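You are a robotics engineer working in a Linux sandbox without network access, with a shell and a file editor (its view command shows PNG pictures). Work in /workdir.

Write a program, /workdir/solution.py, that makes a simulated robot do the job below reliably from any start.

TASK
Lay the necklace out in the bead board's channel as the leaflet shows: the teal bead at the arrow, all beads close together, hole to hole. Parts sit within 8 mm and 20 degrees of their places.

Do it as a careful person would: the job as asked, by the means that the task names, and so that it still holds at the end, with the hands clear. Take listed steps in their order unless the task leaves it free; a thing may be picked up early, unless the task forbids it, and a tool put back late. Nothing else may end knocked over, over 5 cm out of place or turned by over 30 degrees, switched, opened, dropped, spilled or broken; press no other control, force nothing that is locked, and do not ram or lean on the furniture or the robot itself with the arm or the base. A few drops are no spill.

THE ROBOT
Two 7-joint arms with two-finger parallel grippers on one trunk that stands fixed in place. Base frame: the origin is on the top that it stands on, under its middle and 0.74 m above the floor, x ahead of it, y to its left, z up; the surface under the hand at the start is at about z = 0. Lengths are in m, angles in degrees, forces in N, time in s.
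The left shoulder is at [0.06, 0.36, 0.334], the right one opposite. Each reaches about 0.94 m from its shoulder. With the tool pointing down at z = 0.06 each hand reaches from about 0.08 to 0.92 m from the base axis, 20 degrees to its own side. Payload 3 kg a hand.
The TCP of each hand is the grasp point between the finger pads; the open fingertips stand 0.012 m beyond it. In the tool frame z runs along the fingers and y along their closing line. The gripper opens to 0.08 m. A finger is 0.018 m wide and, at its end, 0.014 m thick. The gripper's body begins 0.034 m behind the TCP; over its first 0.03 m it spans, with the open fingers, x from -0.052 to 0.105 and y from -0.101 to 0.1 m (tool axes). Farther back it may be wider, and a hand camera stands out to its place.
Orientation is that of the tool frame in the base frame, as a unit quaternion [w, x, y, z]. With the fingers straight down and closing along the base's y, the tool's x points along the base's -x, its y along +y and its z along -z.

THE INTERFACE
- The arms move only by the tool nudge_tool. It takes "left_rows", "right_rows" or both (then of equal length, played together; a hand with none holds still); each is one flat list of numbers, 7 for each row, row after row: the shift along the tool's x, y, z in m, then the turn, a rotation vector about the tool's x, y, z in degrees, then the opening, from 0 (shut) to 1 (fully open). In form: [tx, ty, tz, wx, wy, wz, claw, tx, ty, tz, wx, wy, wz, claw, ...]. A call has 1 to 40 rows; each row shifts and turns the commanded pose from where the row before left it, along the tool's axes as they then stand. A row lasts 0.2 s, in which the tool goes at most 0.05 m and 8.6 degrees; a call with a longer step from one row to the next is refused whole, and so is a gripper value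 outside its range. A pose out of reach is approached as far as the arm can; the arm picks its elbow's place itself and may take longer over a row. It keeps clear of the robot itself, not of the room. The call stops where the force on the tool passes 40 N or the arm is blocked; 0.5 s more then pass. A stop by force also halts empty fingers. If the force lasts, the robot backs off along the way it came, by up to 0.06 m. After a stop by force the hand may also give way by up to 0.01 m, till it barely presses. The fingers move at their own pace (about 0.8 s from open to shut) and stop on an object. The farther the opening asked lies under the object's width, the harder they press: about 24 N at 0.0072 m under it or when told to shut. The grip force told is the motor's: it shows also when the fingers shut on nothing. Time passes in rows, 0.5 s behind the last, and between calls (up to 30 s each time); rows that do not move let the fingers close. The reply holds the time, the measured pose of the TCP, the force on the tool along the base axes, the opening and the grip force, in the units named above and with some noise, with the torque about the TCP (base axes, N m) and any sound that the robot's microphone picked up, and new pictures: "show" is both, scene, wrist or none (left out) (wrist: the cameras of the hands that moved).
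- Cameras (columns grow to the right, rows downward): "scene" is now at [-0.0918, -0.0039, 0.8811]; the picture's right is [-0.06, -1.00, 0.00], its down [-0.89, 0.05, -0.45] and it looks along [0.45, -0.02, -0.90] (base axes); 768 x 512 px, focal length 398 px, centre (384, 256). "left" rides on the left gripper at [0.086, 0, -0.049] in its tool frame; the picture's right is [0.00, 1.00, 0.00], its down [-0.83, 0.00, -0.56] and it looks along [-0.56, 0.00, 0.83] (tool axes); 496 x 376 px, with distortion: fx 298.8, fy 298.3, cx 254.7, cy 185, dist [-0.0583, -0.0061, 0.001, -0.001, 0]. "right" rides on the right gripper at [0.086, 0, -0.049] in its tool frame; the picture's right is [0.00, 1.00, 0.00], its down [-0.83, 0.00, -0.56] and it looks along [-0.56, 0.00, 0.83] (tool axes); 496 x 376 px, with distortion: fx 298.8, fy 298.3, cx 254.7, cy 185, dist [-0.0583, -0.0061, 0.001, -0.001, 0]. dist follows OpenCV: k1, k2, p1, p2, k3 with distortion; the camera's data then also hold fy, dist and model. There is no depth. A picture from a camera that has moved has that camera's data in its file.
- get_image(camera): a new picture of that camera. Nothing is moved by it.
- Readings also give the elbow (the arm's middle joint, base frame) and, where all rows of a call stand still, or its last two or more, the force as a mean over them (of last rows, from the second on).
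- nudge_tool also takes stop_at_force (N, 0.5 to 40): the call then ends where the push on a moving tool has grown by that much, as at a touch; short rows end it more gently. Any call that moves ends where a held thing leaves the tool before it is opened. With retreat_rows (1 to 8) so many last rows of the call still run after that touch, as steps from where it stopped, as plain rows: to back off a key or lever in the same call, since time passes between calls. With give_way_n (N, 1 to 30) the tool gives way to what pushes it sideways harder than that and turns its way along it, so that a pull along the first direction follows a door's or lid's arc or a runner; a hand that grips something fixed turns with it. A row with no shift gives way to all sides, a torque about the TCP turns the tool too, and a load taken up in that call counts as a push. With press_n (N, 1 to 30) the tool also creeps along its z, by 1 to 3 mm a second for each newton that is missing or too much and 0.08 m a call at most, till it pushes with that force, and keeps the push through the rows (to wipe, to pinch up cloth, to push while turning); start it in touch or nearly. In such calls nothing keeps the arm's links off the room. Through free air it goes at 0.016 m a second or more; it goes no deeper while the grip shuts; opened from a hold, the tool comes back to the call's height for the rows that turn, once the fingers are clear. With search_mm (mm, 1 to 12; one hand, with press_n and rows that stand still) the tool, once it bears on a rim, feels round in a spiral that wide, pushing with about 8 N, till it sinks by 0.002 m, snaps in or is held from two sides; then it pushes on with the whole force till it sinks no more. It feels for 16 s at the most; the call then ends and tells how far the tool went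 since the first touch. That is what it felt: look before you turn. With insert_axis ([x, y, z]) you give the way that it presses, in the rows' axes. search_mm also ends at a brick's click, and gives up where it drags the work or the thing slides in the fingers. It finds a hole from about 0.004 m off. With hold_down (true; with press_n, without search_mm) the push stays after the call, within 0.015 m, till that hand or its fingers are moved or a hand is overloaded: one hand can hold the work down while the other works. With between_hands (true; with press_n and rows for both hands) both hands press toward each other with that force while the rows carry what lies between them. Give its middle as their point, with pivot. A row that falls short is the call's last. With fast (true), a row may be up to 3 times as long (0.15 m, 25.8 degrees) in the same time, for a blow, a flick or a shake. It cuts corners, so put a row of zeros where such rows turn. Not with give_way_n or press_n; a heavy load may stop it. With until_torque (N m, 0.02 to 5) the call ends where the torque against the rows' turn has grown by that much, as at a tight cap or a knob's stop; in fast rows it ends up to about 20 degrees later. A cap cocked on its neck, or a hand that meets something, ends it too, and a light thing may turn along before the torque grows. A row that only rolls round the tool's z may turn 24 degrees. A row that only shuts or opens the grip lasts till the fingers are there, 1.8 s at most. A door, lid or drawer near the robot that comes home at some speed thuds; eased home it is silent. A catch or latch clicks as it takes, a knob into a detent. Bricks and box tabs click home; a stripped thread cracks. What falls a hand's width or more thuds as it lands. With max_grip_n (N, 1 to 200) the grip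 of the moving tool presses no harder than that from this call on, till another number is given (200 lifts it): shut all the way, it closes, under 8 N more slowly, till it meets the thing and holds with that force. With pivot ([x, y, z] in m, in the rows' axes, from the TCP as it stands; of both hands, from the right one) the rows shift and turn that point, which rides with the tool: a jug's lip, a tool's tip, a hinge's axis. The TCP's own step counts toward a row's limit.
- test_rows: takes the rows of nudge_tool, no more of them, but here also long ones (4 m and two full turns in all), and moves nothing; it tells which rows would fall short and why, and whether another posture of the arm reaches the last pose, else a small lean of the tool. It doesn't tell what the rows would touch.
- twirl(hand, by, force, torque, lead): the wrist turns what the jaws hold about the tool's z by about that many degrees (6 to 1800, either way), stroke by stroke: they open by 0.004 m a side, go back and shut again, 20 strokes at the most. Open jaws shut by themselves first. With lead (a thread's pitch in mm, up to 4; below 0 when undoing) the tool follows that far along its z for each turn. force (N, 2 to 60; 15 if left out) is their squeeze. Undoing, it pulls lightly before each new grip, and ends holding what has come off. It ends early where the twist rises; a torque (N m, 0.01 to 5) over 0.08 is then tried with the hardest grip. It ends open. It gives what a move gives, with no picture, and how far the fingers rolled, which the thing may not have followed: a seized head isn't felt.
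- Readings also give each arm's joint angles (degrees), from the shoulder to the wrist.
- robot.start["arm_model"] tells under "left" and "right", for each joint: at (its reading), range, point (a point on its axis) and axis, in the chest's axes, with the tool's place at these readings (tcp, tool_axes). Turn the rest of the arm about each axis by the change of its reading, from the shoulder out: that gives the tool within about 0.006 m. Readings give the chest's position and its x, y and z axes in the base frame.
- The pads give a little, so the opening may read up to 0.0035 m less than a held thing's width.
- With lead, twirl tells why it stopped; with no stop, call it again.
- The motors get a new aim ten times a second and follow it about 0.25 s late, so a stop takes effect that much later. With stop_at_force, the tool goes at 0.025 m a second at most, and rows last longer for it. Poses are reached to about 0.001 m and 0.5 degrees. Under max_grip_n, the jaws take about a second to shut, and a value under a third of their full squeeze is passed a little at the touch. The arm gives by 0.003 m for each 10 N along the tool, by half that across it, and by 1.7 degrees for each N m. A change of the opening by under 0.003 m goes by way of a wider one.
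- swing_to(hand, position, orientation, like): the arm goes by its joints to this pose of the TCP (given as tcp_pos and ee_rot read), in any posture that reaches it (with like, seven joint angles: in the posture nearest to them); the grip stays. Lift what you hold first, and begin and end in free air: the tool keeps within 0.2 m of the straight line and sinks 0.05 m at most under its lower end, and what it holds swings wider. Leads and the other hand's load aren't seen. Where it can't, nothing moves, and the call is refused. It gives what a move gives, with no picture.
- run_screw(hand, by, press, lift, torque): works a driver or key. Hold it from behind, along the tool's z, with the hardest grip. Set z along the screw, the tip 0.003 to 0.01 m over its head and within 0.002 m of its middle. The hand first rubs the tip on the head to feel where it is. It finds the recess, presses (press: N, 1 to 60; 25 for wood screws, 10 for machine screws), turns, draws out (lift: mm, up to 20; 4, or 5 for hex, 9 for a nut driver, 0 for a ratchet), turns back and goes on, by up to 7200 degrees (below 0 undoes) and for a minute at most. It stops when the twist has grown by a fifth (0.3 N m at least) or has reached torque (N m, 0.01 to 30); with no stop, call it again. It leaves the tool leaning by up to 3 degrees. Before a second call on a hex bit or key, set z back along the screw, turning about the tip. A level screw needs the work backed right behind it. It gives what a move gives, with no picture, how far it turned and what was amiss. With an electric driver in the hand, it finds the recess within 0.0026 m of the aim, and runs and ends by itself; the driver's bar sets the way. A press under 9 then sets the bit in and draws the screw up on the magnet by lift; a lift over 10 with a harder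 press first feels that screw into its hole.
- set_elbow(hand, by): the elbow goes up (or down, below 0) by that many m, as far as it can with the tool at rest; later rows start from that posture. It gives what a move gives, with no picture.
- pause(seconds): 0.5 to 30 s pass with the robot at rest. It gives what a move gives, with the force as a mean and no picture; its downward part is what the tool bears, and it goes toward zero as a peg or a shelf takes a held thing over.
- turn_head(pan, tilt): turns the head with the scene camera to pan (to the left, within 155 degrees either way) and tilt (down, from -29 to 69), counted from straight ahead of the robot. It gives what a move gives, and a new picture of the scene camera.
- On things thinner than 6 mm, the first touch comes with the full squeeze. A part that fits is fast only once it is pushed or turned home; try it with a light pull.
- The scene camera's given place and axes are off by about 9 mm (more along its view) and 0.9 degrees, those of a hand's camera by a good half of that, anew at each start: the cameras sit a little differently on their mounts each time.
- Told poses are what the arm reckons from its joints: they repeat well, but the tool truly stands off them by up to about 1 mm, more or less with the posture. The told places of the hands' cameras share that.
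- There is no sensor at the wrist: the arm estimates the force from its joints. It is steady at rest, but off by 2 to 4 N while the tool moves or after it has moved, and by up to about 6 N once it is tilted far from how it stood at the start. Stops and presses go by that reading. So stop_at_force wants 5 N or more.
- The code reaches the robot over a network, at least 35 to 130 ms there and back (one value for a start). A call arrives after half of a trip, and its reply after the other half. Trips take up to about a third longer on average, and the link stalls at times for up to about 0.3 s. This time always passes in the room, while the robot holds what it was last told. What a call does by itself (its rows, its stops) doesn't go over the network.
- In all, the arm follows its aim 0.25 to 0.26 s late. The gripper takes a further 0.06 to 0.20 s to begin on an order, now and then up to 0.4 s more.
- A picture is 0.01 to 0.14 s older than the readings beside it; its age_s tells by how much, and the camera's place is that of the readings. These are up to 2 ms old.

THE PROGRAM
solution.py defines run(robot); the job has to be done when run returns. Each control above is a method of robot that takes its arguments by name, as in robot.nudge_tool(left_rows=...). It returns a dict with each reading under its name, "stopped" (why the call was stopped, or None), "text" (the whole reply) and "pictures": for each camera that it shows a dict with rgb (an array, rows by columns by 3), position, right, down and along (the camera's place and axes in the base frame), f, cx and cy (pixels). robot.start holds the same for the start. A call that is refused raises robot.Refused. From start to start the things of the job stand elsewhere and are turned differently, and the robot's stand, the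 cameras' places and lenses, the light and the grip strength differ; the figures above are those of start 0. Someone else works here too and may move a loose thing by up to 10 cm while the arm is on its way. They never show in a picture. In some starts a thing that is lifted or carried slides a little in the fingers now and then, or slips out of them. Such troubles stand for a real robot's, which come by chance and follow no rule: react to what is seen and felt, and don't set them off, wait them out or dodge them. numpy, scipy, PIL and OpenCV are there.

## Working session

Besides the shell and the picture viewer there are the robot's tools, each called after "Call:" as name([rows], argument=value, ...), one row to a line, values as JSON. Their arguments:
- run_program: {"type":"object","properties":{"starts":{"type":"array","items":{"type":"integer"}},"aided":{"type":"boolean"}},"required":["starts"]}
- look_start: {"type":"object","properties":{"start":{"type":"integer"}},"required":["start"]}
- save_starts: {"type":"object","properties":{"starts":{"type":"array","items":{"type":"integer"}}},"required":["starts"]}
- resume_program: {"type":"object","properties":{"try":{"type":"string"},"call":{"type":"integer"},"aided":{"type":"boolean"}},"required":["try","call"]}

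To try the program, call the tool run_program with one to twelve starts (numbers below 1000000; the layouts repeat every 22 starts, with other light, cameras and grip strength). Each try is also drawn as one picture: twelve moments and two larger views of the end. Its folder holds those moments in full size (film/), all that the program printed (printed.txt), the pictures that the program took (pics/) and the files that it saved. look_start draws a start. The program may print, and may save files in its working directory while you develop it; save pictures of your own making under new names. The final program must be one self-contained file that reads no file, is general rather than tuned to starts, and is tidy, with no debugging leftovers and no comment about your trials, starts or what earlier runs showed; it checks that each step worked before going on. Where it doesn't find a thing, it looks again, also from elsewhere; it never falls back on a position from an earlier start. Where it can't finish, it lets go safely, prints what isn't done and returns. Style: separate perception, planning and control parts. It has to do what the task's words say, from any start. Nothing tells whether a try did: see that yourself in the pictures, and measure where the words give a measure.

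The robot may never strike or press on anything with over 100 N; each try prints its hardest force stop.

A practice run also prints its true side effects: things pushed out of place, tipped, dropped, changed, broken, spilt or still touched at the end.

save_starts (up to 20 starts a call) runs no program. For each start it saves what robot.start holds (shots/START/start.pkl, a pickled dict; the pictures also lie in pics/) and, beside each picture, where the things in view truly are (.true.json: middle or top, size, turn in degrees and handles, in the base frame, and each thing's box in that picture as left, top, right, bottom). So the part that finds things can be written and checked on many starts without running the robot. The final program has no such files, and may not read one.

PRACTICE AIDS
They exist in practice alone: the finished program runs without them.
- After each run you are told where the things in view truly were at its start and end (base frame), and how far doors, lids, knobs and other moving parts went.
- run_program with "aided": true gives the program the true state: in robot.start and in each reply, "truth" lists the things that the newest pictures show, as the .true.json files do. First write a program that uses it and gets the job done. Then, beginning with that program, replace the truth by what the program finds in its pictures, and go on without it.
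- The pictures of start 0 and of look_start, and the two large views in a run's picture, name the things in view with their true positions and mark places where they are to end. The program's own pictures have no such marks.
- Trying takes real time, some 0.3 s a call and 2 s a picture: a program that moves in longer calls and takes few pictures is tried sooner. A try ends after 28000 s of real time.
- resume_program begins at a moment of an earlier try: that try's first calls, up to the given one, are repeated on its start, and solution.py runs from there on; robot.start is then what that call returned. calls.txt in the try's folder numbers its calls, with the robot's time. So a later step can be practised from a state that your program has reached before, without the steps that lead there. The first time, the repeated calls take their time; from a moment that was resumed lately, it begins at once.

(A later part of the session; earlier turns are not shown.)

Call:
run_program(starts=[45,60,53,57,52,47], aided=true)

```text
start 45: the program ran to its end; ended at 1026 s after 738 calls; force stops 0; side effects: none; picture: runs/016_start45/film.png
truly, at the start (base frame, m): bead board middle [0.278, 0.079, 0.01], turned -86.0 degrees; large teal barrel bead middle [0.257, 0.289, 0.027], turned -106.0 degrees; gold melon bead middle [0.32, 0.317, 0.019], turned -90.0 degrees; gold melon bead middle [0.32, 0.261, 0.019], turned -90.0 degrees; red barrel bead middle [0.27, 0.39, 0.023], turned -176.0 degrees; red barrel bead middle [0.173, -0.275, 0.022], turned 75.0 degrees; white melon bead middle [0.437, -0.023, 0.011], turned 6.0 degrees; white melon bead middle [0.238, -0.213, 0.02], turned 90.0 degrees; blue barrel bead middle [0.433, -0.278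, 0.011], turned 152.0 degrees; blue barrel bead middle [0.32, 0.373, 0.021], turned -90.0 degrees; orange faceted bead middle [0.37, 0.275, 0.019], turned -90.0 degrees; orange faceted bead middle [0.354, 0.481, 0.01], turned -179.0 degrees; green barrel bead middle [0.422, 0.438, 0.009], turned -89.0 degrees; green barrel bead middle [0.19, -0.207, 0.02], turned 46.0 degrees; purple faceted bead middle [0.217, -0.31, 0.018], turned -103.0 degrees; black barrel bead middle [0.253, -0.146, 0.018], turned -103.0 degrees
truly, at the end (base frame, m): bead board middle [0.278, 0.079, 0.01], turned -86.0 degrees; large teal barrel bead middle [0.206, 0.074, 0.032], turned -89.0 degrees; gold melon bead middle [0.212, 0.048, 0.028], turned -68.0 degrees; gold melon bead middle [0.208, 0.1, 0.027], turned 77.0 degrees; red barrel bead middle [0.216, 0.121, 0.03], turned -117.0 degrees; red barrel bead middle [0.222, 0.029, 0.03], turned -58.0 degrees; white melon bead middle [0.231, 0.14, 0.028], turned -137.0 degrees; white melon bead middle [0.239, 0.012, 0.028], turned -35.0 degrees; blue barrel bead middle [0.259, 0.001, 0.029], turned -24.0 degrees; blue barrel bead middle [0.249, 0.153, 0.029], turned 31.0 degrees; orange faceted bead middle [0.271, 0.162, 0.028], turned 13.0 degrees; orange faceted bead middle [0.281, -0.004, 0.028], turned 175.0 degrees; green barrel bead middle [0.292, 0.165, 0.027], turned -176.0 degrees; green barrel bead middle [0.304, -0.005, 0.027], turned 4.0 degrees; purple faceted bead middle [0.323, -0.003, 0.026], turned 4.0 degrees; purple faceted bead middle [0.312, 0.166, 0.026], turned 2.0 degrees
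The necklace is laid out.

start 60: the program ran to its end; ended at 926 s after 688 calls; force stops 0; side effects: none; picture: runs/016_start60/film.png
truly, at the start (base frame, m): bead board middle [0.282, -0.006, 0.01], turned -92.0 degrees; large teal barrel bead middle [0.132, 0.145, 0.014], turned 151.0 degrees; gold melon bead middle [0.32, 0.217, 0.019], turned -90.0 degrees; gold melon bead middle [0.32, 0.161, 0.019], turned -90.0 degrees; red barrel bead middle [0.27, 0.245, 0.022], turned -90.0 degrees; white melon bead middle [0.37, -0.215, 0.02], turned -90.0 degrees; white melon bead middle [0.32, -0.257, 0.02], turned -90.0 degrees; blue barrel bead middle [0.37, -0.355, 0.021], turned -90.0 degrees; blue barrel bead middle [0.32, 0.273, 0.021], turned -90.0 degrees; orange faceted bead middle [0.431, 0.114, 0.01], turned 19.0 degrees; orange faceted bead middle [0.32, 0.352, 0.02], turned -161.0 degrees; green barrel bead middle [0.474, 0.312, 0.01], turned 101.0 degrees; green barrel bead middle [0.182, -0.196, 0.01], turned -134.0 degrees; purple faceted bead middle [0.161, 0.244, 0.009], turned -100.0 degrees; black barrel bead middle [0.27, -0.19, 0.019], turned 18.0 degrees; pink barrel bead middle [0.533, -0.289, 0.008], turned -136.0 degrees
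truly, at the end (base frame, m): bead board middle [0.282, -0.006, 0.01], turned -92.0 degrees; large teal barrel bead middle [0.21, -0.004, 0.032], turned 89.0 degrees; gold melon bead middle [0.214, -0.03, 0.027], turned -75.0 degrees; gold melon bead middle [0.215, 0.022, 0.028], turned 73.0 degrees; red barrel bead middle [0.225, 0.041, 0.03], turned 58.0 degrees; red barrel bead middle [0.222, -0.05, 0.03], turned -61.0 degrees; white melon bead middle [0.241, 0.059, 0.028], turned -143.0 degrees; white melon bead middle [0.238, -0.068, 0.028], turned 139.0 degrees; blue barrel bead middle [0.256, -0.081, 0.029], turned -29.0 degrees; blue barrel bead middle [0.26, 0.071, 0.029], turned 25.0 degrees; orange faceted bead middle [0.282, 0.078, 0.028], turned -177.0 degrees; orange faceted bead middle [0.278, -0.089, 0.028], turned -9.0 degrees; green barrel bead middle [0.303, 0.079, 0.027], turned -2.0 degrees; green barrel bead middle [0.298, -0.091, 0.027], turned 179.0 degrees; purple faceted bead middle [0.319, -0.092, 0.026], turned -2.0 degrees; purple faceted bead middle [0.324, 0.078, 0.027], turned -10.0 degrees
The necklace is laid out.

start 53: the program ran to its end; ended at 752 s after 879 calls; force stops 0; side effects: none; picture: runs/016_start53/film.png
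truly, at the start (base frame, m): bead board middle [0.259, -0.067, 0.01], turned -86.0 degrees; large teal barrel bead middle [0.316, 0.147, 0.026], turned 76.0 degrees; gold melon bead middle [0.378, 0.17, 0.019], turned -90.0 degrees; gold melon bead middle [0.378, 0.114, 0.019], turned -90.0 degrees; red barrel bead middle [0.315, 0.229, 0.024], turned -33.0 degrees; red barrel bead middle [0.13, -0.269, 0.012], turned -112.0 degrees; white melon bead middle [0.42, -0.213, 0.011], turned -146.0 degrees; white melon bead middle [0.364, -0.373, 0.021], turned -28.0 degrees; blue barrel bead middle [0.393, -0.455, 0.021], turned -105.0 degrees; blue barrel bead middle [0.378, 0.226, 0.021], turned -90.0 degrees; orange faceted bead middle [0.467, 0.154, 0.01], turned 104.0 degrees; orange faceted bead middle [0.404, 0.319, 0.01], turned -25.0 degrees; green barrel bead middle [0.427, 0.268, 0.019], turned -90.0 degrees; green barrel bead middle [0.111, -0.197, 0.01], turned 117.0 degrees; purple faceted bead middle [0.321, -0.51, 0.009], turned -46.0 degrees; purple faceted bead middle [0.207, 0.238, 0.009], turned -115.0 degrees
truly, at the end (base frame, m): bead board middle [0.259, -0.067, 0.01], turned -86.0 degrees; large teal barrel bead middle [0.187, -0.073, 0.032], turned 93.0 degrees; gold melon bead middle [0.193, -0.099, 0.028], turned -68.0 degrees; gold melon bead middle [0.189, -0.047, 0.028], turned -105.0 degrees; red barrel bead middle [0.315, 0.229, 0.024], turned -34.0 degrees; red barrel bead middle [0.134, -0.271, 0.012], turned -113.0 degrees; white melon bead middle [0.364, -0.373, 0.021], turned -28.0 degrees; blue barrel bead middle [0.393, -0.455, 0.021], turned -105.0 degrees; blue barrel bead middle [0.377, 0.226, 0.021], turned -90.0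 degrees; orange faceted bead middle [0.467, 0.154, 0.01], turned 104.0 degrees; orange faceted bead middle [0.404, 0.319, 0.01], turned -25.0 degrees; green barrel bead middle [0.427, 0.268, 0.019], turned -90.0 degrees; green barrel bead middle [0.111, -0.197, 0.01], turned 117.0 degrees; purple faceted bead middle [0.321, -0.51, 0.009], turned -46.0 degrees; purple faceted bead middle [0.207, 0.238, 0.009], turned -115.0 degrees; grooved sorting board middle [0.363, -0.375, 0.006], turned -105.0 degrees
Not done: the red bead on the right isn't in place; the red bead on the left isn't in place; the white bead on the right isn't in place; the white bead on the left isn't in place; the blue bead on the right isn't in place; the blue bead on the left isn't in place; the orange bead on the right isn't in place; the orange bead on the left isn't in place; the green bead on the right isn't in place; the green bead on the left isn't in place; the purple bead on the right isn't in place; the purple bead on the left isn't in place; the black bead on the right isn't in place; the black bead on the left isn't in place; the pink bead on the right isn't in place; the pink bead on the left isn't in place; the row isn't checked: the right arm fell short; the right hand isn't clear: the right arm fell short

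start 57: the program ran to its end; ended at 1418 s after 939 calls; force stops 0; side effects: none; picture: runs/016_start57/film.png
truly, at the start (base frame, m): bead board middle [0.274, 0.069, 0.01], turned 90.0 degrees; large teal barrel bead middle [0.242, 0.32, 0.024], turned -93.0 degrees; gold melon bead middle [0.294, 0.359, 0.019], turned -93.0 degrees; gold melon bead middle [0.31, 0.26, 0.01], turned -43.0 degrees; red barrel bead middle [0.246, 0.39, 0.022], turned -93.0 degrees; red barrel bead middle [0.077, -0.205, 0.012], turned 22.0 degrees; white melon bead middle [0.369, -0.128, 0.021], turned 46.0 degrees; white melon bead middle [0.321, -0.228, 0.021], turned -36.0 degrees; blue barrel bead middle [0.418, -0.268, 0.011], turned 34.0 degrees; blue barrel bead middle [0.298, 0.415, 0.021], turned -93.0 degrees; orange faceted bead middle [0.457, 0.197, 0.01], turned 136.0 degrees; orange faceted bead middle [0.301, 0.471, 0.019], turned -93.0 degrees; green barrel bead middle [0.512, 0.419, 0.01], turned -142.0 degrees; green barrel bead middle [0.197, -0.16, 0.01], turned -100.0 degrees; purple faceted bead middle [0.32, -0.269, 0.018], turned -90.0 degrees; purple faceted bead middle [0.25, 0.46, 0.018], turned -93.0 degrees
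truly, at the end (base frame, m): bead board middle [0.274, 0.069, 0.01], turned 90.0 degrees; large teal barrel bead middle [0.346, 0.069, 0.032], turned -92.0 degrees; gold melon bead middle [0.342, 0.096, 0.028], turned -67.0 degrees; gold melon bead middle [0.343, 0.043, 0.027], turned -107.0 degrees; red barrel bead middle [0.333, 0.115, 0.03], turned 120.0 degrees; red barrel bead middle [0.334, 0.024, 0.03], turned -120.0 degrees; white melon bead middle [0.318, 0.006, 0.028], turned 39.0 degrees; white melon bead middle [0.318, 0.133, 0.028], turned -39.0 degrees; blue barrel bead middle [0.299, -0.007, 0.029], turned 28.0 degrees; blue barrel bead middle [0.299, 0.145, 0.029], turned 148.0 degrees; orange faceted bead middle [0.277, 0.152, 0.028], turned -8.0 degrees; orange faceted bead middle [0.277, -0.014, 0.028], turned 7.0 degrees; green barrel bead middle [0.257, 0.154, 0.027], turned 0.0 degrees; green barrel bead middle [0.255, -0.016, 0.027], turned 0.0 degrees; purple faceted bead middle [0.234, -0.016, 0.026], turned 0.0 degrees; purple faceted bead middle [0.235, 0.154, 0.026], turned 0.0 degrees
The necklace is laid out.

start 52: the program ran to its end; ended at 1055 s after 667 calls; force stops 0; side effects: none; picture: runs/016_start52/film.png
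truly, at the start (base frame, m): bead board middle [0.206, -0.015, 0.01], turned -12.0 degrees; large teal barrel bead middle [0.27, 0.175, 0.024], turned -90.0 degrees; gold melon bead middle [0.32, 0.217, 0.019], turned -90.0 degrees; gold melon bead middle [0.32, 0.161, 0.019], turned -90.0 degrees; red barrel bead middle [0.27, 0.264, 0.022], turned 86.0 degrees; red barrel bead middle [0.145, -0.197, 0.012], turned 109.0 degrees; white melon bead middle [0.386, -0.212, 0.02], turned -88.0 degrees; white melon bead middle [0.339, -0.294, 0.021], turned 136.0 degrees; blue barrel bead middle [0.391, -0.352, 0.021], turned -88.0 degrees; blue barrel bead middle [0.32, 0.273, 0.021], turned -90.0 degrees; orange faceted bead middle [0.437, 0.156, 0.01], turned 63.0 degrees; orange faceted bead middle [0.289, 0.375, 0.01], turned 147.0 degrees; green barrel bead middle [0.366, 0.441, 0.01], turned -119.0 degrees; green barrel bead middle [0.18, -0.313, 0.01], turned -90.0 degrees; purple faceted bead middle [0.227, -0.319, 0.009], turned -150.0 degrees; purple faceted bead middle [0.27, 0.315, 0.018], turned -90.0 degrees
truly, at the end (base frame, m): bead board middle [0.206, -0.015, 0.01], turned -12.0 degrees; large teal barrel bead middle [0.19, -0.085, 0.032], turned -11.0 degrees; gold melon bead middle [0.166, -0.076, 0.027], turned -29.0 degrees; red barrel bead middle [0.238, -0.082, 0.03], turned -159.0 degrees; red barrel bead middle [0.148, -0.062, 0.03], turned 134.0 degrees; white melon bead middle [0.259, -0.071, 0.028], turned -143.0 degrees; white melon bead middle [0.134, -0.043, 0.028], turned 117.0 degrees; blue barrel bead middle [0.275, -0.055, 0.029], turned -129.0 degrees; blue barrel bead middle [0.126, -0.022, 0.029], turned -75.0 degrees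; orange faceted bead middle [0.287, -0.035, 0.028], turned 68.0 degrees; orange faceted bead middle [0.124, 0.001, 0.028], turned 88.0 degrees; green barrel bead middle [0.293, -0.014, 0.027], turned 78.0 degrees; green barrel bead middle [0.127, 0.023, 0.027], turned 78.0 degrees; purple faceted bead middle [0.297, 0.005, 0.026], turned -102.0 degrees; purple faceted bead middle [0.131, 0.042, 0.026], turned 78.0 degrees; black barrel bead middle [0.302, 0.024, 0.026], turned -102.0 degrees
The necklace is laid out.

start 47: the program ran to its end; ended at 960 s after 629 calls; force stops 0; side effects: none; picture: runs/016_start47/film.png
truly, at the start (base frame, m): bead board middle [0.25, -0.019, 0.01], turned -169.0 degrees; large teal barrel bead middle [0.192, 0.192, 0.014], turned 147.0 degrees; gold melon bead middle [0.32, 0.217, 0.019], turned -90.0 degrees; gold melon bead middle [0.32, 0.161, 0.019], turned -90.0 degrees; red barrel bead middle [0.271, 0.195, 0.022], turned -105.0 degrees; red barrel bead middle [0.146, -0.218, 0.012], turned 71.0 degrees; white melon bead middle [0.444, -0.159, 0.011], turned -49.0 degrees; white melon bead middle [0.32, -0.257, 0.02], turned -90.0 degrees; blue barrel bead middle [0.421, -0.307, 0.012], turned 40.0 degrees; blue barrel bead middle [0.32, 0.273, 0.021], turned -90.0 degrees; orange faceted bead middle [0.37, 0.175, 0.019], turned -90.0 degrees; orange faceted bead middle [0.326, 0.378, 0.011], turned -167.0 degrees; green barrel bead middle [0.278, 0.382, 0.01], turned -149.0 degrees; green barrel bead middle [0.204, -0.216, 0.01], turned -20.0 degrees; purple faceted bead middle [0.32, -0.369, 0.018], turned -90.0 degrees; purple faceted bead middle [0.27, 0.315, 0.018], turned -90.0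 degrees
truly, at the end (base frame, m): bead board middle [0.25, -0.019, 0.01], turned -169.0 degrees; large teal barrel bead middle [0.236, 0.052, 0.032], turned -167.0 degrees; gold melon bead middle [0.211, 0.042, 0.027], turned -151.0 degrees; gold melon bead middle [0.262, 0.053, 0.027], turned -6.0 degrees; red barrel bead middle [0.283, 0.048, 0.03], turned -19.0 degrees; red barrel bead middle [0.194, 0.029, 0.03], turned 42.0 degrees; white melon bead middle [0.305, 0.036, 0.028], turned 140.0 degrees; white melon bead middle [0.179, 0.01, 0.028], turned -117.0 degrees; blue barrel bead middle [0.171, -0.011, 0.029], turned 74.0 degrees; blue barrel bead middle [0.321, 0.02, 0.029], turned -51.0 degrees; orange faceted bead middle [0.332, -0.001, 0.028], turned -72.0 degrees; orange faceted bead middle [0.168, -0.034, 0.028], turned -85.0 degrees; green barrel bead middle [0.337, -0.021, 0.027], turned 101.0 degrees; green barrel bead middle [0.171, -0.055, 0.027], turned -79.0 degrees; purple faceted bead middle [0.175, -0.075, 0.026], turned 101.0 degrees; purple faceted bead middle [0.341, -0.041, 0.026], turned -79.0 degrees
The necklace is laid out.
```

```bash
cd /workdir && for s in 45 60 57 52 47; do echo "== $s"; grep "TROUBLE\|UNSEEN\|REVIEW\|refused\|END\|VIA" runs/016_start$s/log.txt | cut -c1-190; done; echo == 53; tail -n +28 runs/016_start53/log.txt | head -24 | cut -c1-250
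```

```text
== 45
[163 223]   refused r g0 r7 k0 a0 d6 True True right hand would fall short: row 3, 4, 5, 15, 16, 17, 18, 19, 20 (row 3: the arm would meet the other arm; short by 0.001 m and 8.0 degrees; an
[164 223]   refused r g5 r12 k0 a0 d6 True True right hand would fall short: row 3, 4, 5, 6, 16, 17, 18, 19, 20, 21 (row 3: the arm would meet the other arm; short by 0.0 m and 4.0 degrees; 
[164 223]   refused r g0 r-7 k0 a0 d6 True False right hand would fall short: row 3, 4, 5, 6, 16, 17, 18, 19, 20, 21 (row 3: the arm would meet the other arm; short by 0.0 m and 4.0 degrees;
[165 223]   refused r g0 r7 k0 a0 d6 True True right hand would fall short: row 3, 4, 5 (row 3: the arm would meet the other arm; short by 0.001 m and 8.0 degrees; another posture of the arm
[166 223]   refused r g5 r12 k0 a0 d6 True True right hand would fall short: row 3, 4, 5, 6 (row 3: the arm would meet the other arm; short by 0.0 m and 4.0 degrees; another posture of the a
[166 223]   refused r g0 r-7 k0 a0 d6 True False right hand would fall short: row 3, 4, 5, 6 (row 3: the arm would meet the other arm; short by 0.0 m and 4.0 degrees; another posture of the 
[167 223]   refused r g0 r7 k10 a0 d6 True True right hand would fall short: row 3, 4 (row 3: the arm would meet the other arm; short by 0.001 m and 8.0 degrees; another posture of the arm r
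[168 223]   refused r g5 r12 k10 a0 d6 True True right hand would fall short: row 3, 4, 5 (row 3: the arm would meet the other arm; short by 0.001 m and 7.0 degrees; another posture of the a
[169 223]   refused r g5 r12 k10 a0 d6 True True right hand would fall short: row 4, 5, 6, 7, 16, 17, 18, 19, 20, 21, 22 (row 4: the arm would meet the other arm; short by 0.001 m and 7.0 de
[169 223]   refused r g0 r-7 k10 a0 d6 True False right hand would fall short: row 4, 5, 6, 7, 16, 17, 18, 19, 20, 21, 22 (row 4: the arm would meet the other arm; short by 0.001 m and 7.0 d
[170 223]   refused r g0 r7 k10 a0 d6 True True right hand would fall short: row 4, 5, 6, 7, 16, 17, 18, 19, 20, 21, 22 (row 4: the arm would meet the other arm; short by 0.001 m and 7.0 deg
[170 223]   refused r g-5 r-12 k10 a0 d6 False False right hand would fall short: row 4, 5, 6, 7, 16, 17, 18, 19, 20, 21, 22 (row 4: the arm would meet the other arm; short by 0.001 m and 7.
[170 223]   refused r g0 r-7 k10 a0 d6 True False right hand would fall short: row 4, 5, 6, 7, 16, 17, 18, 19, 20, 21, 22 (row 4: the arm would meet the other arm; short by 0.001 m and 7.0 d
[171 223]   refused r g5 r12 k10 a0 d6 True True right hand would fall short: row 4, 5, 6, 7, 22, 23 (row 4: the arm would meet the other arm; short by 0.001 m and 7.0 degrees; another postu
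[172 223]   refused r g0 r7 k10 a0 d6 True True right hand would fall short: row 3, 4 (row 3: the arm would meet the other arm; short by 0.001 m and 8.0 degrees; another posture of the arm r
[173 223]   refused r g0 r7 k10 a0 d6 True True right hand would fall short: row 4, 5, 6, 7, 21, 22 (row 4: the arm would meet the other arm; short by 0.001 m and 7.0 degrees; another postur
[174 223]   refused r g0 r-7 k10 a0 d6 True True right hand would fall short: row 9, 11, 12, 13, 14, 15, 16, 17 (row 9: the arm would meet the other arm; short by 0.0 m and 8.0 degrees; anot
[174 223]   refused r g-5 r-12 k0 a5 d6 True False right hand would fall short: row 9, 11, 12, 13, 14, 15, 16, 17 (row 9: the arm would meet the other arm; short by 0.0 m and 8.0 degrees; an
[175 223]   refused r g5 r12 k10 a0 d6 True True right hand would fall short: row 3, 4, 5 (row 3: the arm would meet the other arm; short by 0.001 m and 7.0 degrees; another posture of the a
[175 223]   refused r g0 r-7 k10 a0 d6 True False right hand would fall short: row 3, 4, 5 (row 3: the arm would meet the other arm; short by 0.001 m and 7.0 degrees; another posture of the 
[175 223]   refused r g-5 r-12 k10 a2 d6 True False right hand would fall short: row 3, 4, 5 (row 3: the arm would meet the other arm; short by 0.001 m and 7.0 degrees; another posture of th
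[175 223]   refused r g-5 r-12 k10 a0 d6 False False right hand would fall short: row 3, 4, 5 (row 3: the arm would meet the other arm; short by 0.001 m and 7.0 degrees; another posture of t
[175 223]   refused r g-5 r-12 k10 a2 d6 True False right hand would fall short: row 3, 4, 5 (row 3: the arm would meet the other arm; short by 0.001 m and 7.0 degrees; another posture of th
[175 223]   refused r g-5 r-12 k0 a5 d3 True False right hand would fall short: row 3, 4, 5 (row 3: the arm would meet the other arm; short by 0.001 m and 7.0 degrees; another posture of the
[176 223] MOVE the red bead on the left VIA MAT r g-10 r0 k83 a0 d6 [0.2699 0.3896 0.0286]
[306 446] MOVE the orange bead on the right VIA MAT l g-5 r5 k80 a0 d6 [0.3542 0.4823 0.0153]
[392 579] MOVE the green bead on the left VIA MAT l g0 r0 k89 a0 d8 [0.4227 0.4385 0.0137]
[437 652] MOVE the purple bead on the right VIA MAT l g-5 r5 k88 a0 d3 [ 0.2191 -0.3108  0.0271]
[600 907] REVIEW
[671 967] REVIEW
[738 1026] END [] cpu 43.999632434
== 60
[226 305] TROUBLE Trouble('stopped in row 1 (left hand): the held thing left the tool; the commanded pose is now the measured one')
[262 349] MOVE the blue bead on the right VIA MAT r g0 r0 k90 a0 d8 [ 0.5148 -0.3624  0.0136]
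[534 759] REVIEW
[546 776]   UNSEEN inspect black r n3 sc 0.28 m 0.07 d(-0.8 -0.6 -0.8) da 17 el 2 | err(0.7 0.4 -1.8) yaw 3
[546 776] TROUBLE Trouble("a black bead isn't where it was")
[582 817]   UNSEEN inspect black l n3 sc 0.24 m 0.02 d(0.8 0.8 0.8) da 3 el 15
[582 817] TROUBLE Trouble("a black bead isn't where it was")
[615 858] REVIEW
[688 926] END [] cpu 51.302006007
== 57
[96 133] MOVE the gold bead on the right VIA MAT r g0 r0 k50 a0 d8 [0.3103 0.26   0.0137]
[128 178]   UNSEEN check gold r n1 sc 0.33 m 0.00 d(-1.0 1.1 -0.8) da 73 el 72 | err(-0.3 -1.3 -0.3) yaw -19 | along 1.6 across 0.7 angle 73
[131 181]   UNSEEN inspect gold r n2 sc 0.24 m 0.10 d(-1.4 2.8 -1.8) da 7 el 5 | err(-0.6 0.4 -1.3) yaw 1
[131 181] TROUBLE Trouble("a gold bead isn't where it was")
[196 268] MOVE the red bead on the right VIA MAT r g0 r0 k88 a0 d6 [0.246  0.3903 0.0274]
[243 344] MOVE the red bead on the left VIA MAT l g-10 r10 k90 a0 d8 [ 0.0767 -0.2042  0.0156]
[399 603]   refused l g25 r26 k10 a-5 d3 False False time: 603.3
[399 603]   refused l g30 r31 k0 a-5 d3 False False time: 603.3
[399 603]   refused l g-25 r-26 k10 a5 d3 False False time: 603.3
[399 603]   refused l g-30 r-31 k0 a5 d3 False False time: 603.3
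[399 603]   refused l g30 r31 k10 a-5 d3 False False time: 603.3
[400 603] MOVE the orange bead on the right VIA MAT l g25 r10 k89 a-5 d3 [0.3008 0.4712 0.0291]
[463 702] MOVE the green bead on the right VIA MAT l g-10 r5 k80 a0 d6 [0.512  0.42   0.0148]
[533 830] MOVE the purple bead on the right VIA MAT l g35 r10 k88 a-5 d1 [0.2528 0.4609 0.0293]
[636 995] TROUBLE Trouble('the right arm finds no way to the board')
[692 1069] TROUBLE Trouble('the right arm finds no way to the board')
[739 1133] MOVE the black bead on the right VIA MAT r g0 r0 k0 a0 d3 [ 0.3208 -0.1012  0.0263]
[864 1338] REVIEW
[939 1418] END [] cpu 65.295379816
== 52
[169 270]   refused l g-5 r-5 k0 a0 d8 False True taken
[169 270]   refused l g5 r5 k0 a0 d8 True False taken
[169 270]   refused l g10 r10 k0 a0 d6 True False taken
[169 270]   refused l g0 r0 k0 a-5 d6 False True taken
[169 270]   refused l g-5 r-5 k0 a0 d8 False True taken
[169 270]   refused l g0 r0 k10 a0 d6 False True taken
[169 270]   refused l g-5 r-5 k10 a0 d8 False True taken
[258 400] MOVE the blue bead on the left VIA MAT r g0 r0 k0 a0 d6 [0.3194 0.2732 0.0264]
[281 443]   refused l g15 r16 k10 a0 d4 True False time: 443.0
[324 504] MOVE the orange bead on the left VIA MAT r g-5 r0 k70 a0 d6 [0.2886 0.3749 0.0157]
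[368 574]   refused l g-25 r0 k80 a0 d4 True True left hand would fall short: row 4 (row 4: the arm would meet the robot's body; short by 0.004 m and 6.0 degrees; another posture of the arm 
[369 574]   refused l g-25 r0 k80 a0 d4 True True left hand would fall short: row 4 (row 4: the arm would meet the robot's body; short by 0.004 m and 6.0 degrees; another posture of the arm 
[370 574]   refused l g-25 r5 k90 a-2 d3 True True left hand would fall short: row 3 (row 3: the arm would meet the robot's body; short by 0.016 m and 0.0 degrees; another posture of the arm
[371 574]   refused l g-25 r5 k90 a-2 d3 True True left hand would fall short: row 3 (row 3: the arm would meet the robot's body; short by 0.016 m and 0.0 degrees; another posture of the arm
[372 574] MOVE the green bead on the right VIA MAT l g-25 r0 k70 a0 d4 [ 0.1834 -0.3115  0.0161]
[505 807] MOVE the black bead on the left VIA MAT l g0 r0 k0 a0 d6 [ 0.1997 -0.2171  0.0144]
[588 961] REVIEW
[667 1055] END [] cpu 41.580514432
== 47
[220 315] MOVE the blue bead on the right VIA MAT l g-25 r40 k2 a0 d6 [ 0.4188 -0.3054  0.0165]
[284 412] MOVE the orange bead on the right VIA MAT r g-15 r20 k56 a0 d6 [0.326  0.3764 0.0154]
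[475 737]   UNSEEN inspect black l n2 sc 0.21 m 0.01 d(-0.1 0.8 -0.9) da 23 el 22 | err(-0.2 1.3 -1.1) yaw -12
[475 737] TROUBLE Trouble("a black bead isn't where it was")
[556 866] REVIEW
[629 960] END [] cpu 41.164535194
== 53
[125 159]   board [0.1903 0.0467 0.    ] 0.01
[125 159]   held truth [ 0.3 -0.2  0. ] yaw 3
[125 159]   slid? lead 0.00 sc 0.65 shift 0.5 -0.4 angle 7
[129 165]   check gold l n1 sc 1.05 m 0.27 d(0.1 1.0 0.8) da 3 el 3 | err(0.2 1.0 -0.3) yaw 0 | along -0.4 across -0.1 angle 4
[132 168]   inspect red l n1 sc 0.91 m 0.23 d(-0.7 -0.2 0.0) el 1 | err(0.5 -0.8 -0.7) yaw 1
[135 170]   inspect red l n2 sc 0.74 m 0.21 d(0.4 0.7 0.7) da 1 el 0 | err(0.9 -0.1 0.0) yaw 0
[136 170]   refused l g-35 r-20 k40 a-2 d1 True True left hand would fall short: row 4, 5 (row 4: the arm would meet the robot's body; short by 0.006 m and 3.0 degrees; another posture of the arm reaches the last pose)
[137 170]   refused l g-35 r-20 k40 a-2 d1 True True left hand would fall short: row 4, 5 (row 4: the arm would meet the robot's body; short by 0.006 m and 3.0 degrees; another posture of the arm reaches the last pose)
[137 170]   refused l g-35 r-25 k20 a-5 d1 False True left hand would fall short: row 4, 5 (row 4: the arm would meet the robot's body; short by 0.006 m and 3.0 degrees; another posture of the arm reaches the last pose)
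[137 170]   refused l g-35 r-25 k20 a-5 d1 False True left hand would fall short: row 4, 5 (row 4: the arm would meet the robot's body; short by 0.006 m and 3.0 degrees; another posture of the arm reaches the last pose)
[138 170]   refused l g-35 r-20 k50 a-5 d1 True True left hand would fall short: row 3 (row 3: the arm would meet the robot's body; short by 0.017 m and 7.0 degrees; another posture of the arm reaches the last pose)
[139 170]   refused l g-35 r-20 k50 a-5 d1 True True left hand would fall short: row 3 (row 3: the arm would meet the robot's body; short by 0.017 m and 7.0 degrees; another posture of the arm reaches the last pose)
[139 170]   refused l g56 r30 k50 a-5 d1 False True left hand would fall short: row 3 (row 3: the arm would meet the robot's body; short by 0.017 m and 7.0 degrees; another posture of the arm reaches the last pose)
[139 170]   refused l g56 r30 k50 a-5 d1 False True left hand would fall short: row 3 (row 3: the arm would meet the robot's body; short by 0.017 m and 7.0 degrees; another posture of the arm reaches the last pose)
[142 180] MOVE the red bead on the right VIA MAT r g56 r40 k30 a-5 d1 [ 0.1358 -0.2651  0.0223]
[145 184]   hover red r n1 sc 0.71 m 0.18 d(-0.6 -0.4 0.0) da 3 el 4 | err(0.3 -0.5 0.0) yaw -0
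[147 189]   shut -0.3 [-0.0492  0.0356  3.694 ]
[148 190] TROUBLE Trouble('the right arm fell short')
[152 191] STOPPED stopped in row 4 (right hand): the force on the tool changed by as much as was asked; the commanded pose now lies on the row's line, as far along as the tool got
[154 193] TROUBLE Trouble('the right arm fell short')
[155 193] TROUBLE Trouble('the right arm fell short')
[156 194] TROUBLE Trouble('the right arm fell short')
[157 195] TROUBLE Trouble('the right arm fell short')
[158 196] TROUBLE Trouble('the right arm fell short')
```

View /workdir/runs/016_start57/film.png

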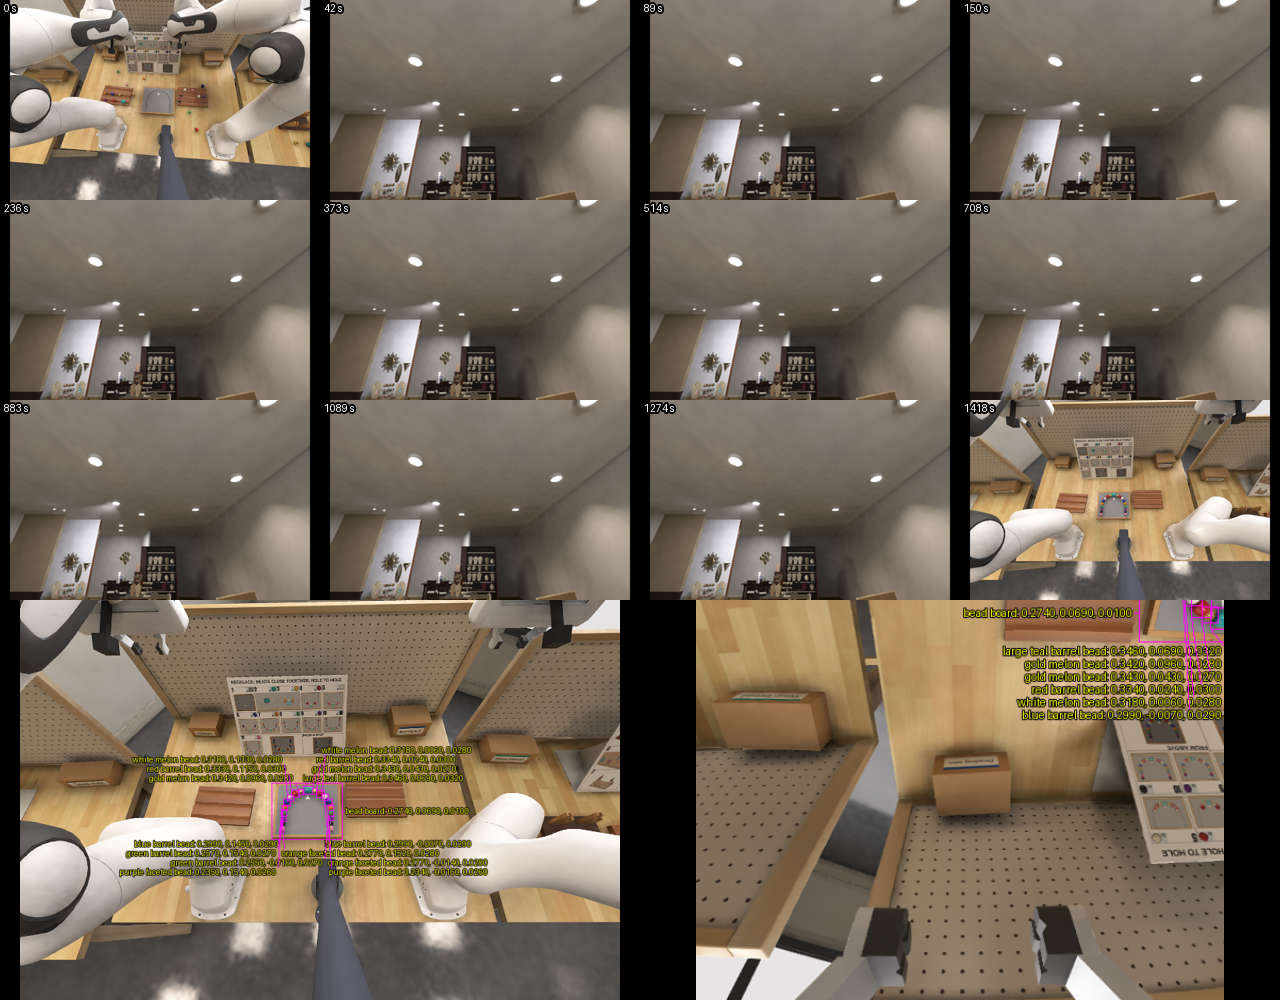

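```bash
cd /workdir && ls && wc -l src/*.py dev/*.py && cat src/00_head.py src/10_geom.py src/15_bench.py
```

```text
dev
log.txt
notes.pkl
pics
runs
shots
solution.py
src
src_015
start0
util.py
v
    64 src/00_head.py
   113 src/10_geom.py
   138 src/15_bench.py
   148 src/20_view.py
   146 src/30_board.py
    39 src/35_furniture.py
   208 src/40_fit.py
    72 src/45_spot.py
   115 src/50_routes.py
   274 src/55_moves.py
   140 src/70_control.py
   277 src/80_job.py
    93 dev/base.py
    30 dev/e_blob.py
    14 dev/e_board.py
    17 dev/e_cal.py
    14 dev/e_cal2.py
    12 dev/e_cast.py
    30 dev/e_fit.py
    15 dev/e_furn.py
    22 dev/e_leaf.py
    35 dev/e_plan.py
    13 dev/e_slots.py
    17 dev/e_spot.py
    14 dev/e_tone.py
    25 dev/e_tray.py
     4 dev/ed.py
    50 dev/fitboard.py
    44 dev/fitleaf.py
    29 dev/kin0.py
    33 dev/lib.py
    11 dev/mk_survey.py
     7 dev/prep.py
    17 dev/prep9.py
    19 dev/pv.py
    75 dev/shim.py
     7 dev/show1.py
    10 dev/show2.py
    14 dev/show3.py
     3 dev/show4.py
     9 dev/show5.py
    23 dev/t1.py
    26 dev/t2.py
    47 dev/t3.py
    49 dev/t4.py
    49 dev/t5.py
    18 dev/t6.py
    32 dev/t7.py
  2661 total
"""Lay the leaflet's necklace out in the bead board's channel.

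The parts, in order: the job's data, geometry, perception, planning, control
and the job itself.  Lengths are in m and angles in degrees unless noted.
"""
from collections import Counter, namedtuple
from dataclasses import dataclass, field
from functools import lru_cache
from heapq import heappop, heappush, merge
from itertools import islice

import cv2
import numpy as np
from scipy.optimize import least_squares
from scipy.spatial.transform import Rotation

# =============================================================================
# The job's data
# =============================================================================

# half: half the length along the hole; radius: at the waist; face: radius of the flat ends;
# place: arc length from the arrow, as the leaflet shows it; ribs: how plainly lines run
# along it; tone: its brightness beside the bench, its redness and its yellowness.
Kind = namedtuple("Kind", "name half radius face place ribs tone")
KINDS = [
    Kind("teal", 0.0160, 0.0140, 0.0087, 0.0, 0.1, (-0.25, -0.82, -0.38)),
    Kind("gold", 0.0085, 0.0100, 0.0062, 0.0266, 0.5, (0.03, 0.14, 0.62)),
    Kind("red", 0.0120, 0.0120, 0.0074, 0.0491, 0.1, (-0.55, 0.94, 0.56)),
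    Kind("white", 0.0095, 0.0105, 0.0065, 0.0726, 0.5, (0.32, 0.04, 0.11)),
    Kind("blue", 0.0115, 0.0110, 0.0068, 0.0956, 0.1, (-0.55, -0.18, -0.72)),
    Kind("orange", 0.0095, 0.0100, 0.0062, 0.1186, 0.2, (-0.32, 0.48, 1.23)),
    Kind("green", 0.0105, 0.0095, 0.0059, 0.1403, 0.1, (-0.43, -0.55, 0.26)),
    Kind("purple", 0.0090, 0.0090, 0.0056, 0.1612, 0.2, (-0.45, 0.51, -0.40)),
    Kind("black", 0.0090, 0.0085, 0.0053, 0.1803, 0.1, (-0.93, 0.05, 0.04)),
    Kind("pink", 0.0090, 0.0080, 0.0050, 0.1993, 0.1, (0.0, 0.46, 0.10)),
]
HOLE_RADIUS = 0.0017

# The bead board, in its own frame: the arrow points along -y.
BOARD_HALF = np.array([0.122, 0.1075])
MAT_HALF = np.array([0.112, 0.0975])
MAT_HEIGHT = 0.020
BEND_RADIUS, BEND_CENTRE = 0.085, 0.0125
CHANNEL_DEPTH, SEAT_SLOPE = 0.0035, 1.12    # a bead's middle is SEAT_SLOPE radii above the channel's bottom
ARROW = np.array([[0.0, -0.060], [0.008, -0.0395], [-0.008, -0.0395]])

TRAY_HALF, TRAY_HEIGHT = np.array([0.11, 0.075]), 0.013
LEAFLET_HALF_WIDTH, LEAFLET_HEIGHT, LEAFLET_RUN = 0.21, 0.275, 0.158
BACK_HALF = 0.40    # where the part of the bench begins in which the leaflet stands

# Where the hands don't go: the stores at the back of the bench, and the walls.
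BACK_ROW, BACK_ROW_HEIGHT, BACK_WALL, SIDE_WALL, SIDE_WALL_START = 0.60, 0.12, 0.73, 0.60, 0.42

# The hand, in the tool frame.
CAMERA_MOUNT = np.array([0.086, 0.0, -0.049])
CAMERA_SIGHT = np.array([-0.56, 0.0, 0.83])
FINGER_TIP, FINGER_HALF_WIDTH, FINGER_THICKNESS, FULL_OPENING = 0.012, 0.009, 0.014, 0.08

# The arms.  Twist is the tool's yaw, counted from "camera towards the shoulder".
SIDES = {"left": 1, "right": -1}
SHOULDERS = {side: np.array([0.06, 0.36 * sign, 0.334]) for side, sign in SIDES.items()}
MID_TWIST, TWIST_RANGE = {"left": -45.0, "right": 45.0}, 150.0
WRIST_BACK, WRIST_OFFSET, WRIST_NEAREST, WRIST_FARTHEST = 0.207, 0.088, 0.24, 0.70
REST_JOINTS = [0.0, -38.0, 0.0, 120.0, 0.0, 98.0, 0.0]

# =============================================================================
# Geometry
# =============================================================================

UP = np.array([0.0, 0.0, 1.0])


class Pose(namedtuple("Pose", "p R")):
    """The tool's place and axes, or a whole batch of them."""

    def pick(self, index):
        return Pose(self.p[index], self.R[index])


def unit(v):
    return v / np.linalg.norm(v, axis=-1, keepdims=True)


def wrap(angle):
    return (angle + 180.0) % 360.0 - 180.0


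def heading(v):
    return np.degrees(np.arctan2(v[..., 1], v[..., 0]))


def level(yaw):
    """The level unit vector with this heading."""
    yaw = np.radians(yaw)
    return np.stack([np.cos(yaw), np.sin(yaw), np.zeros_like(yaw)], -1)


def turn(vector):
    """The rotation matrix of a rotation vector in degrees."""
    return cv2.Rodrigues(np.radians(np.asarray(vector, float)))[0]


def turn_between(first, second):
    """The rotation vector, in degrees and in the first frame, that leads to the second."""
    return np.degrees(Rotation.from_matrix(first.T @ second).as_rotvec())


def line_angle(a, b):
    """The angle between two undirected unit vectors."""
    return np.degrees(np.arccos(np.clip(np.abs(a @ b), 0.0, 1.0)))


def tool_axes(yaw, pitch):
    """Fingers down, the camera's side towards yaw; a pitch above 0 lifts the camera's side."""
    yaw, pitch = np.broadcast_arrays(np.asarray(yaw, float), np.radians(pitch))
    ahead, cos, sin = level(yaw), np.cos(pitch)[..., None], np.sin(pitch)[..., None]
    return np.stack([ahead * cos + UP * sin, np.cross(ahead, UP), ahead * sin - UP * cos], -1)


def pose_with(point, in_tool, axes):
    """The tool's pose that has these axes and brings a point of the tool to a point of the room."""
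    return Pose(point - np.einsum("...ij,...j->...i", axes, in_tool), axes)


def shifted(pose, shift):
    return Pose(pose.p + shift, pose.R)


def raised(pose, height):
    return shifted(pose, UP * max(height - pose.p[2], 0.0))


def combinations(*choices):
    """One flat array for each list of choices, together holding every combination."""
    return [values.ravel() for values in np.meshgrid(*choices, indexing="ij")]


def box_distance(local, half):
    """The signed distance of points from a rectangle about the origin."""
    over = np.abs(local) - half
    return np.linalg.norm(np.maximum(over, 0), axis=-1) + np.minimum(over.max(-1), 0)


@dataclass
class Frame:
    """Where a thing that stands level is."""
    origin: np.ndarray
    yaw: float

    @property
    def axes(self):
        return turn([0, 0, self.yaw])

    def to_world(self, points):
        points = np.asarray(points, float)
        return points @ self.axes[:, :points.shape[-1]].T + self.origin

    def to_local(self, points):
        return (np.asarray(points, float) - self.origin) @ self.axes


def channel_point(arc, inset=0.0):
    """Board coordinates at an arc length from the arrow, inset towards the board's middle."""
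    arc = np.asarray(arc, float)
    angle = np.clip(arc / BEND_RADIUS, -np.pi / 2, np.pi / 2)
    straight = np.abs(arc) - np.abs(angle) * BEND_RADIUS
    radius = BEND_RADIUS - inset
    return np.stack([radius * np.sin(angle), BEND_CENTRE - radius * np.cos(angle) + straight], -1)


def channel_yaw(arc):
    return np.degrees(np.clip(arc / BEND_RADIUS, -np.pi / 2, np.pi / 2))


TICK_NUMBERS = np.array([k for k in range(-21, 22) if k])
TICKS = channel_point(TICK_NUMBERS * 0.01, np.where(TICK_NUMBERS % 5 == 0, 0.020, 0.017))



# =============================================================================
# What is known of the bench
# =============================================================================

@dataclass(frozen=True)
class Slot:
    """A bead's place in the channel, on the one (way = 1) or the other (-1) side of the arrow."""
    kind: Kind
    way: int

    @property
    def arc(self):
        return self.way * self.kind.place

    @property
    def name(self):
        return "the %s bead%s" % (self.kind.name, "" if not self.arc else " on the right" if self.way > 0 else " on the left")

    def centre(self, board):
        return board.to_world(np.append(channel_point(self.arc), SEAT_SLOPE * self.kind.radius - CHANNEL_DEPTH))

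    def direction(self, board):
        """The channel's direction here, towards its right end."""
        return level(board.yaw + channel_yaw(self.arc))


SLOTS = [Slot(kind, way) for kind in KINDS for way in ((1, -1) if kind.place else (1,))]
ROW = sorted(SLOTS, key=lambda slot: slot.arc)


@dataclass(eq=False)
class Bead:
    """A bead; its axis is known only after a close look, its slot once it lies there."""
    kind: Kind
    centre: np.ndarray
    axis: np.ndarray = None
    slot: Slot = None

    def distance(self, points):
        offset = points - self.centre
        if self.axis is None:
            return np.linalg.norm(offset, axis=-1) - np.hypot(self.kind.half, self.kind.face) - 0.001
        along = offset @ self.axis
        across = np.linalg.norm(offset - along[..., None] * self.axis, axis=-1)
        return np.maximum(np.abs(along) - self.kind.half, across - girth(self.kind, along))


def girth(kind, along):
    """A bead's radius this far from its waist."""
    return np.sqrt(kind.radius ** 2 - (kind.radius ** 2 - kind.face ** 2) * np.minimum((along / kind.half) ** 2, 1))


def extent(kind, cosine):
    """How far a bead reaches from its middle in a direction with this cosine to its axis."""
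    along, cosine = np.linspace(0, kind.half, 8), np.minimum(np.abs(cosine), 1)[..., None]
    return (along * cosine + girth(kind, along) * np.sqrt(1 - cosine ** 2)).max(-1)


# How far things may be off their supposed places.
HEIGHT_DOUBT, BEAD_DOUBT, EDGE_DOUBT, LEAFLET_DOUBT = 0.0005, 0.0009, 0.002, 0.004


@dataclass
class Bench:
    """The things on the bench, and the poses at which a hand has had a mishap."""
    board: Frame = None
    leaflet: Frame = None
    trays: list = field(default_factory=list)
    beads: list = field(default_factory=list)
    mishaps: list = field(default_factory=list)

    def bead_in(self, slot):
        return next((bead for bead in self.beads if bead.slot == slot), None)

    def empty_slots(self):
        return [slot for slot in SLOTS if not self.bead_in(slot)]

    def slabs(self):
        """The board and the trays: their tops' frames and their half sizes."""
        return [(tray, TRAY_HALF) for tray in self.trays] + ([(self.board, BOARD_HALF)] if self.board else [])

    def ground(self, point):
        """The height of what lies under a point."""
        return max([0.0] + [frame.origin[2] for frame, half in self.slabs()
                            if box_distance(frame.to_local(point)[:2], half) < 0])

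    def leaflet_distance(self, points):
        """How far points are from the leaflet; until it is found, from anywhere it may stand."""
        if self.leaflet:
            back, aside, up = np.moveaxis(self.leaflet.to_local(points), -1, 0)
        else:
            back, aside, up = points[..., 0] - BACK_HALF, 0.0, points[..., 2]
        front = (up * LEAFLET_RUN - back * LEAFLET_HEIGHT) / np.hypot(LEAFLET_RUN, LEAFLET_HEIGHT)
        return np.maximum(front, np.maximum(np.abs(aside) - LEAFLET_HALF_WIDTH, up - LEAFLET_HEIGHT))

    def hides(self, point, eye):
        """Whether the leaflet or the robot stands between a point and the eye."""
        line = np.linspace(point, eye, 40)
        return self.leaflet_distance(line).min() < 0 or robot_distance(line).min() < 0

    def room(self, points, radii, without=None):
        """The gap between balls and the things on the bench, as a multiple of the doubt about those."""
        x, y, z = np.moveaxis(points, -1, 0)
        radii = np.broadcast_to(radii, z.shape)
        stores = np.maximum(BACK_ROW - x, z - BACK_ROW_HEIGHT)
        walls = np.maximum(np.minimum(BACK_WALL - x, SIDE_WALL - np.abs(y)), SIDE_WALL_START - x)
        room = (np.minimum(self.leaflet_distance(points), np.minimum(stores, walls)) - radii) / LEAFLET_DOUBT
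        room = np.minimum(room, np.minimum((z - radii) / HEIGHT_DOUBT, (robot_distance(points) - radii) / EDGE_DOUBT))
        for frame, half in self.slabs():
            local = frame.to_local(points)
            beside, above = box_distance(local[..., :2], half) - radii, local[..., 2] - radii
            room = np.minimum(room, np.maximum(beside / EDGE_DOUBT, above / HEIGHT_DOUBT))
        low = np.nonzero(z - radii < 0.06)
        for bead in self.beads:
            if bead is not without:
                near = tuple(np.compress(np.hypot(x[low] - bead.centre[0], y[low] - bead.centre[1]) < 0.045, low, 1))
                room[near] = np.minimum(room[near], (bead.distance(points[near]) - radii[near]) / BEAD_DOUBT)
        return room

    def wariness(self, poses):
        """How much poses are like those of earlier mishaps."""
        total = np.zeros(len(poses.p))
        for mishap in self.mishaps:
            turned = np.hypot(line_angle(poses.R[..., 1], mishap.R[:, 1]), line_angle(poses.R[..., 2], mishap.R[:, 2]))
            total += 4 * np.exp(-(np.linalg.norm(poses.p - mishap.p, axis=1) / 0.012) ** 2 - (turned / 20) ** 2)
        return total


def robot_distance(points):
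    """How far points are from the arms' feet and from the head's post."""
    x, y, z = np.moveaxis(points, -1, 0)
    aside = np.abs(y) - SHOULDERS["left"][1]
    column = np.maximum(np.hypot(x - SHOULDERS["left"][0], aside) - 0.074, z - 0.4)
    flange = np.maximum(np.maximum(x - 0.08, np.abs(aside) - 0.097), z - 0.02)
    post = np.hypot(x, y) - np.where(z < 0.02, 0.052, 0.03)
    return np.minimum(np.minimum(column, flange), post)
```

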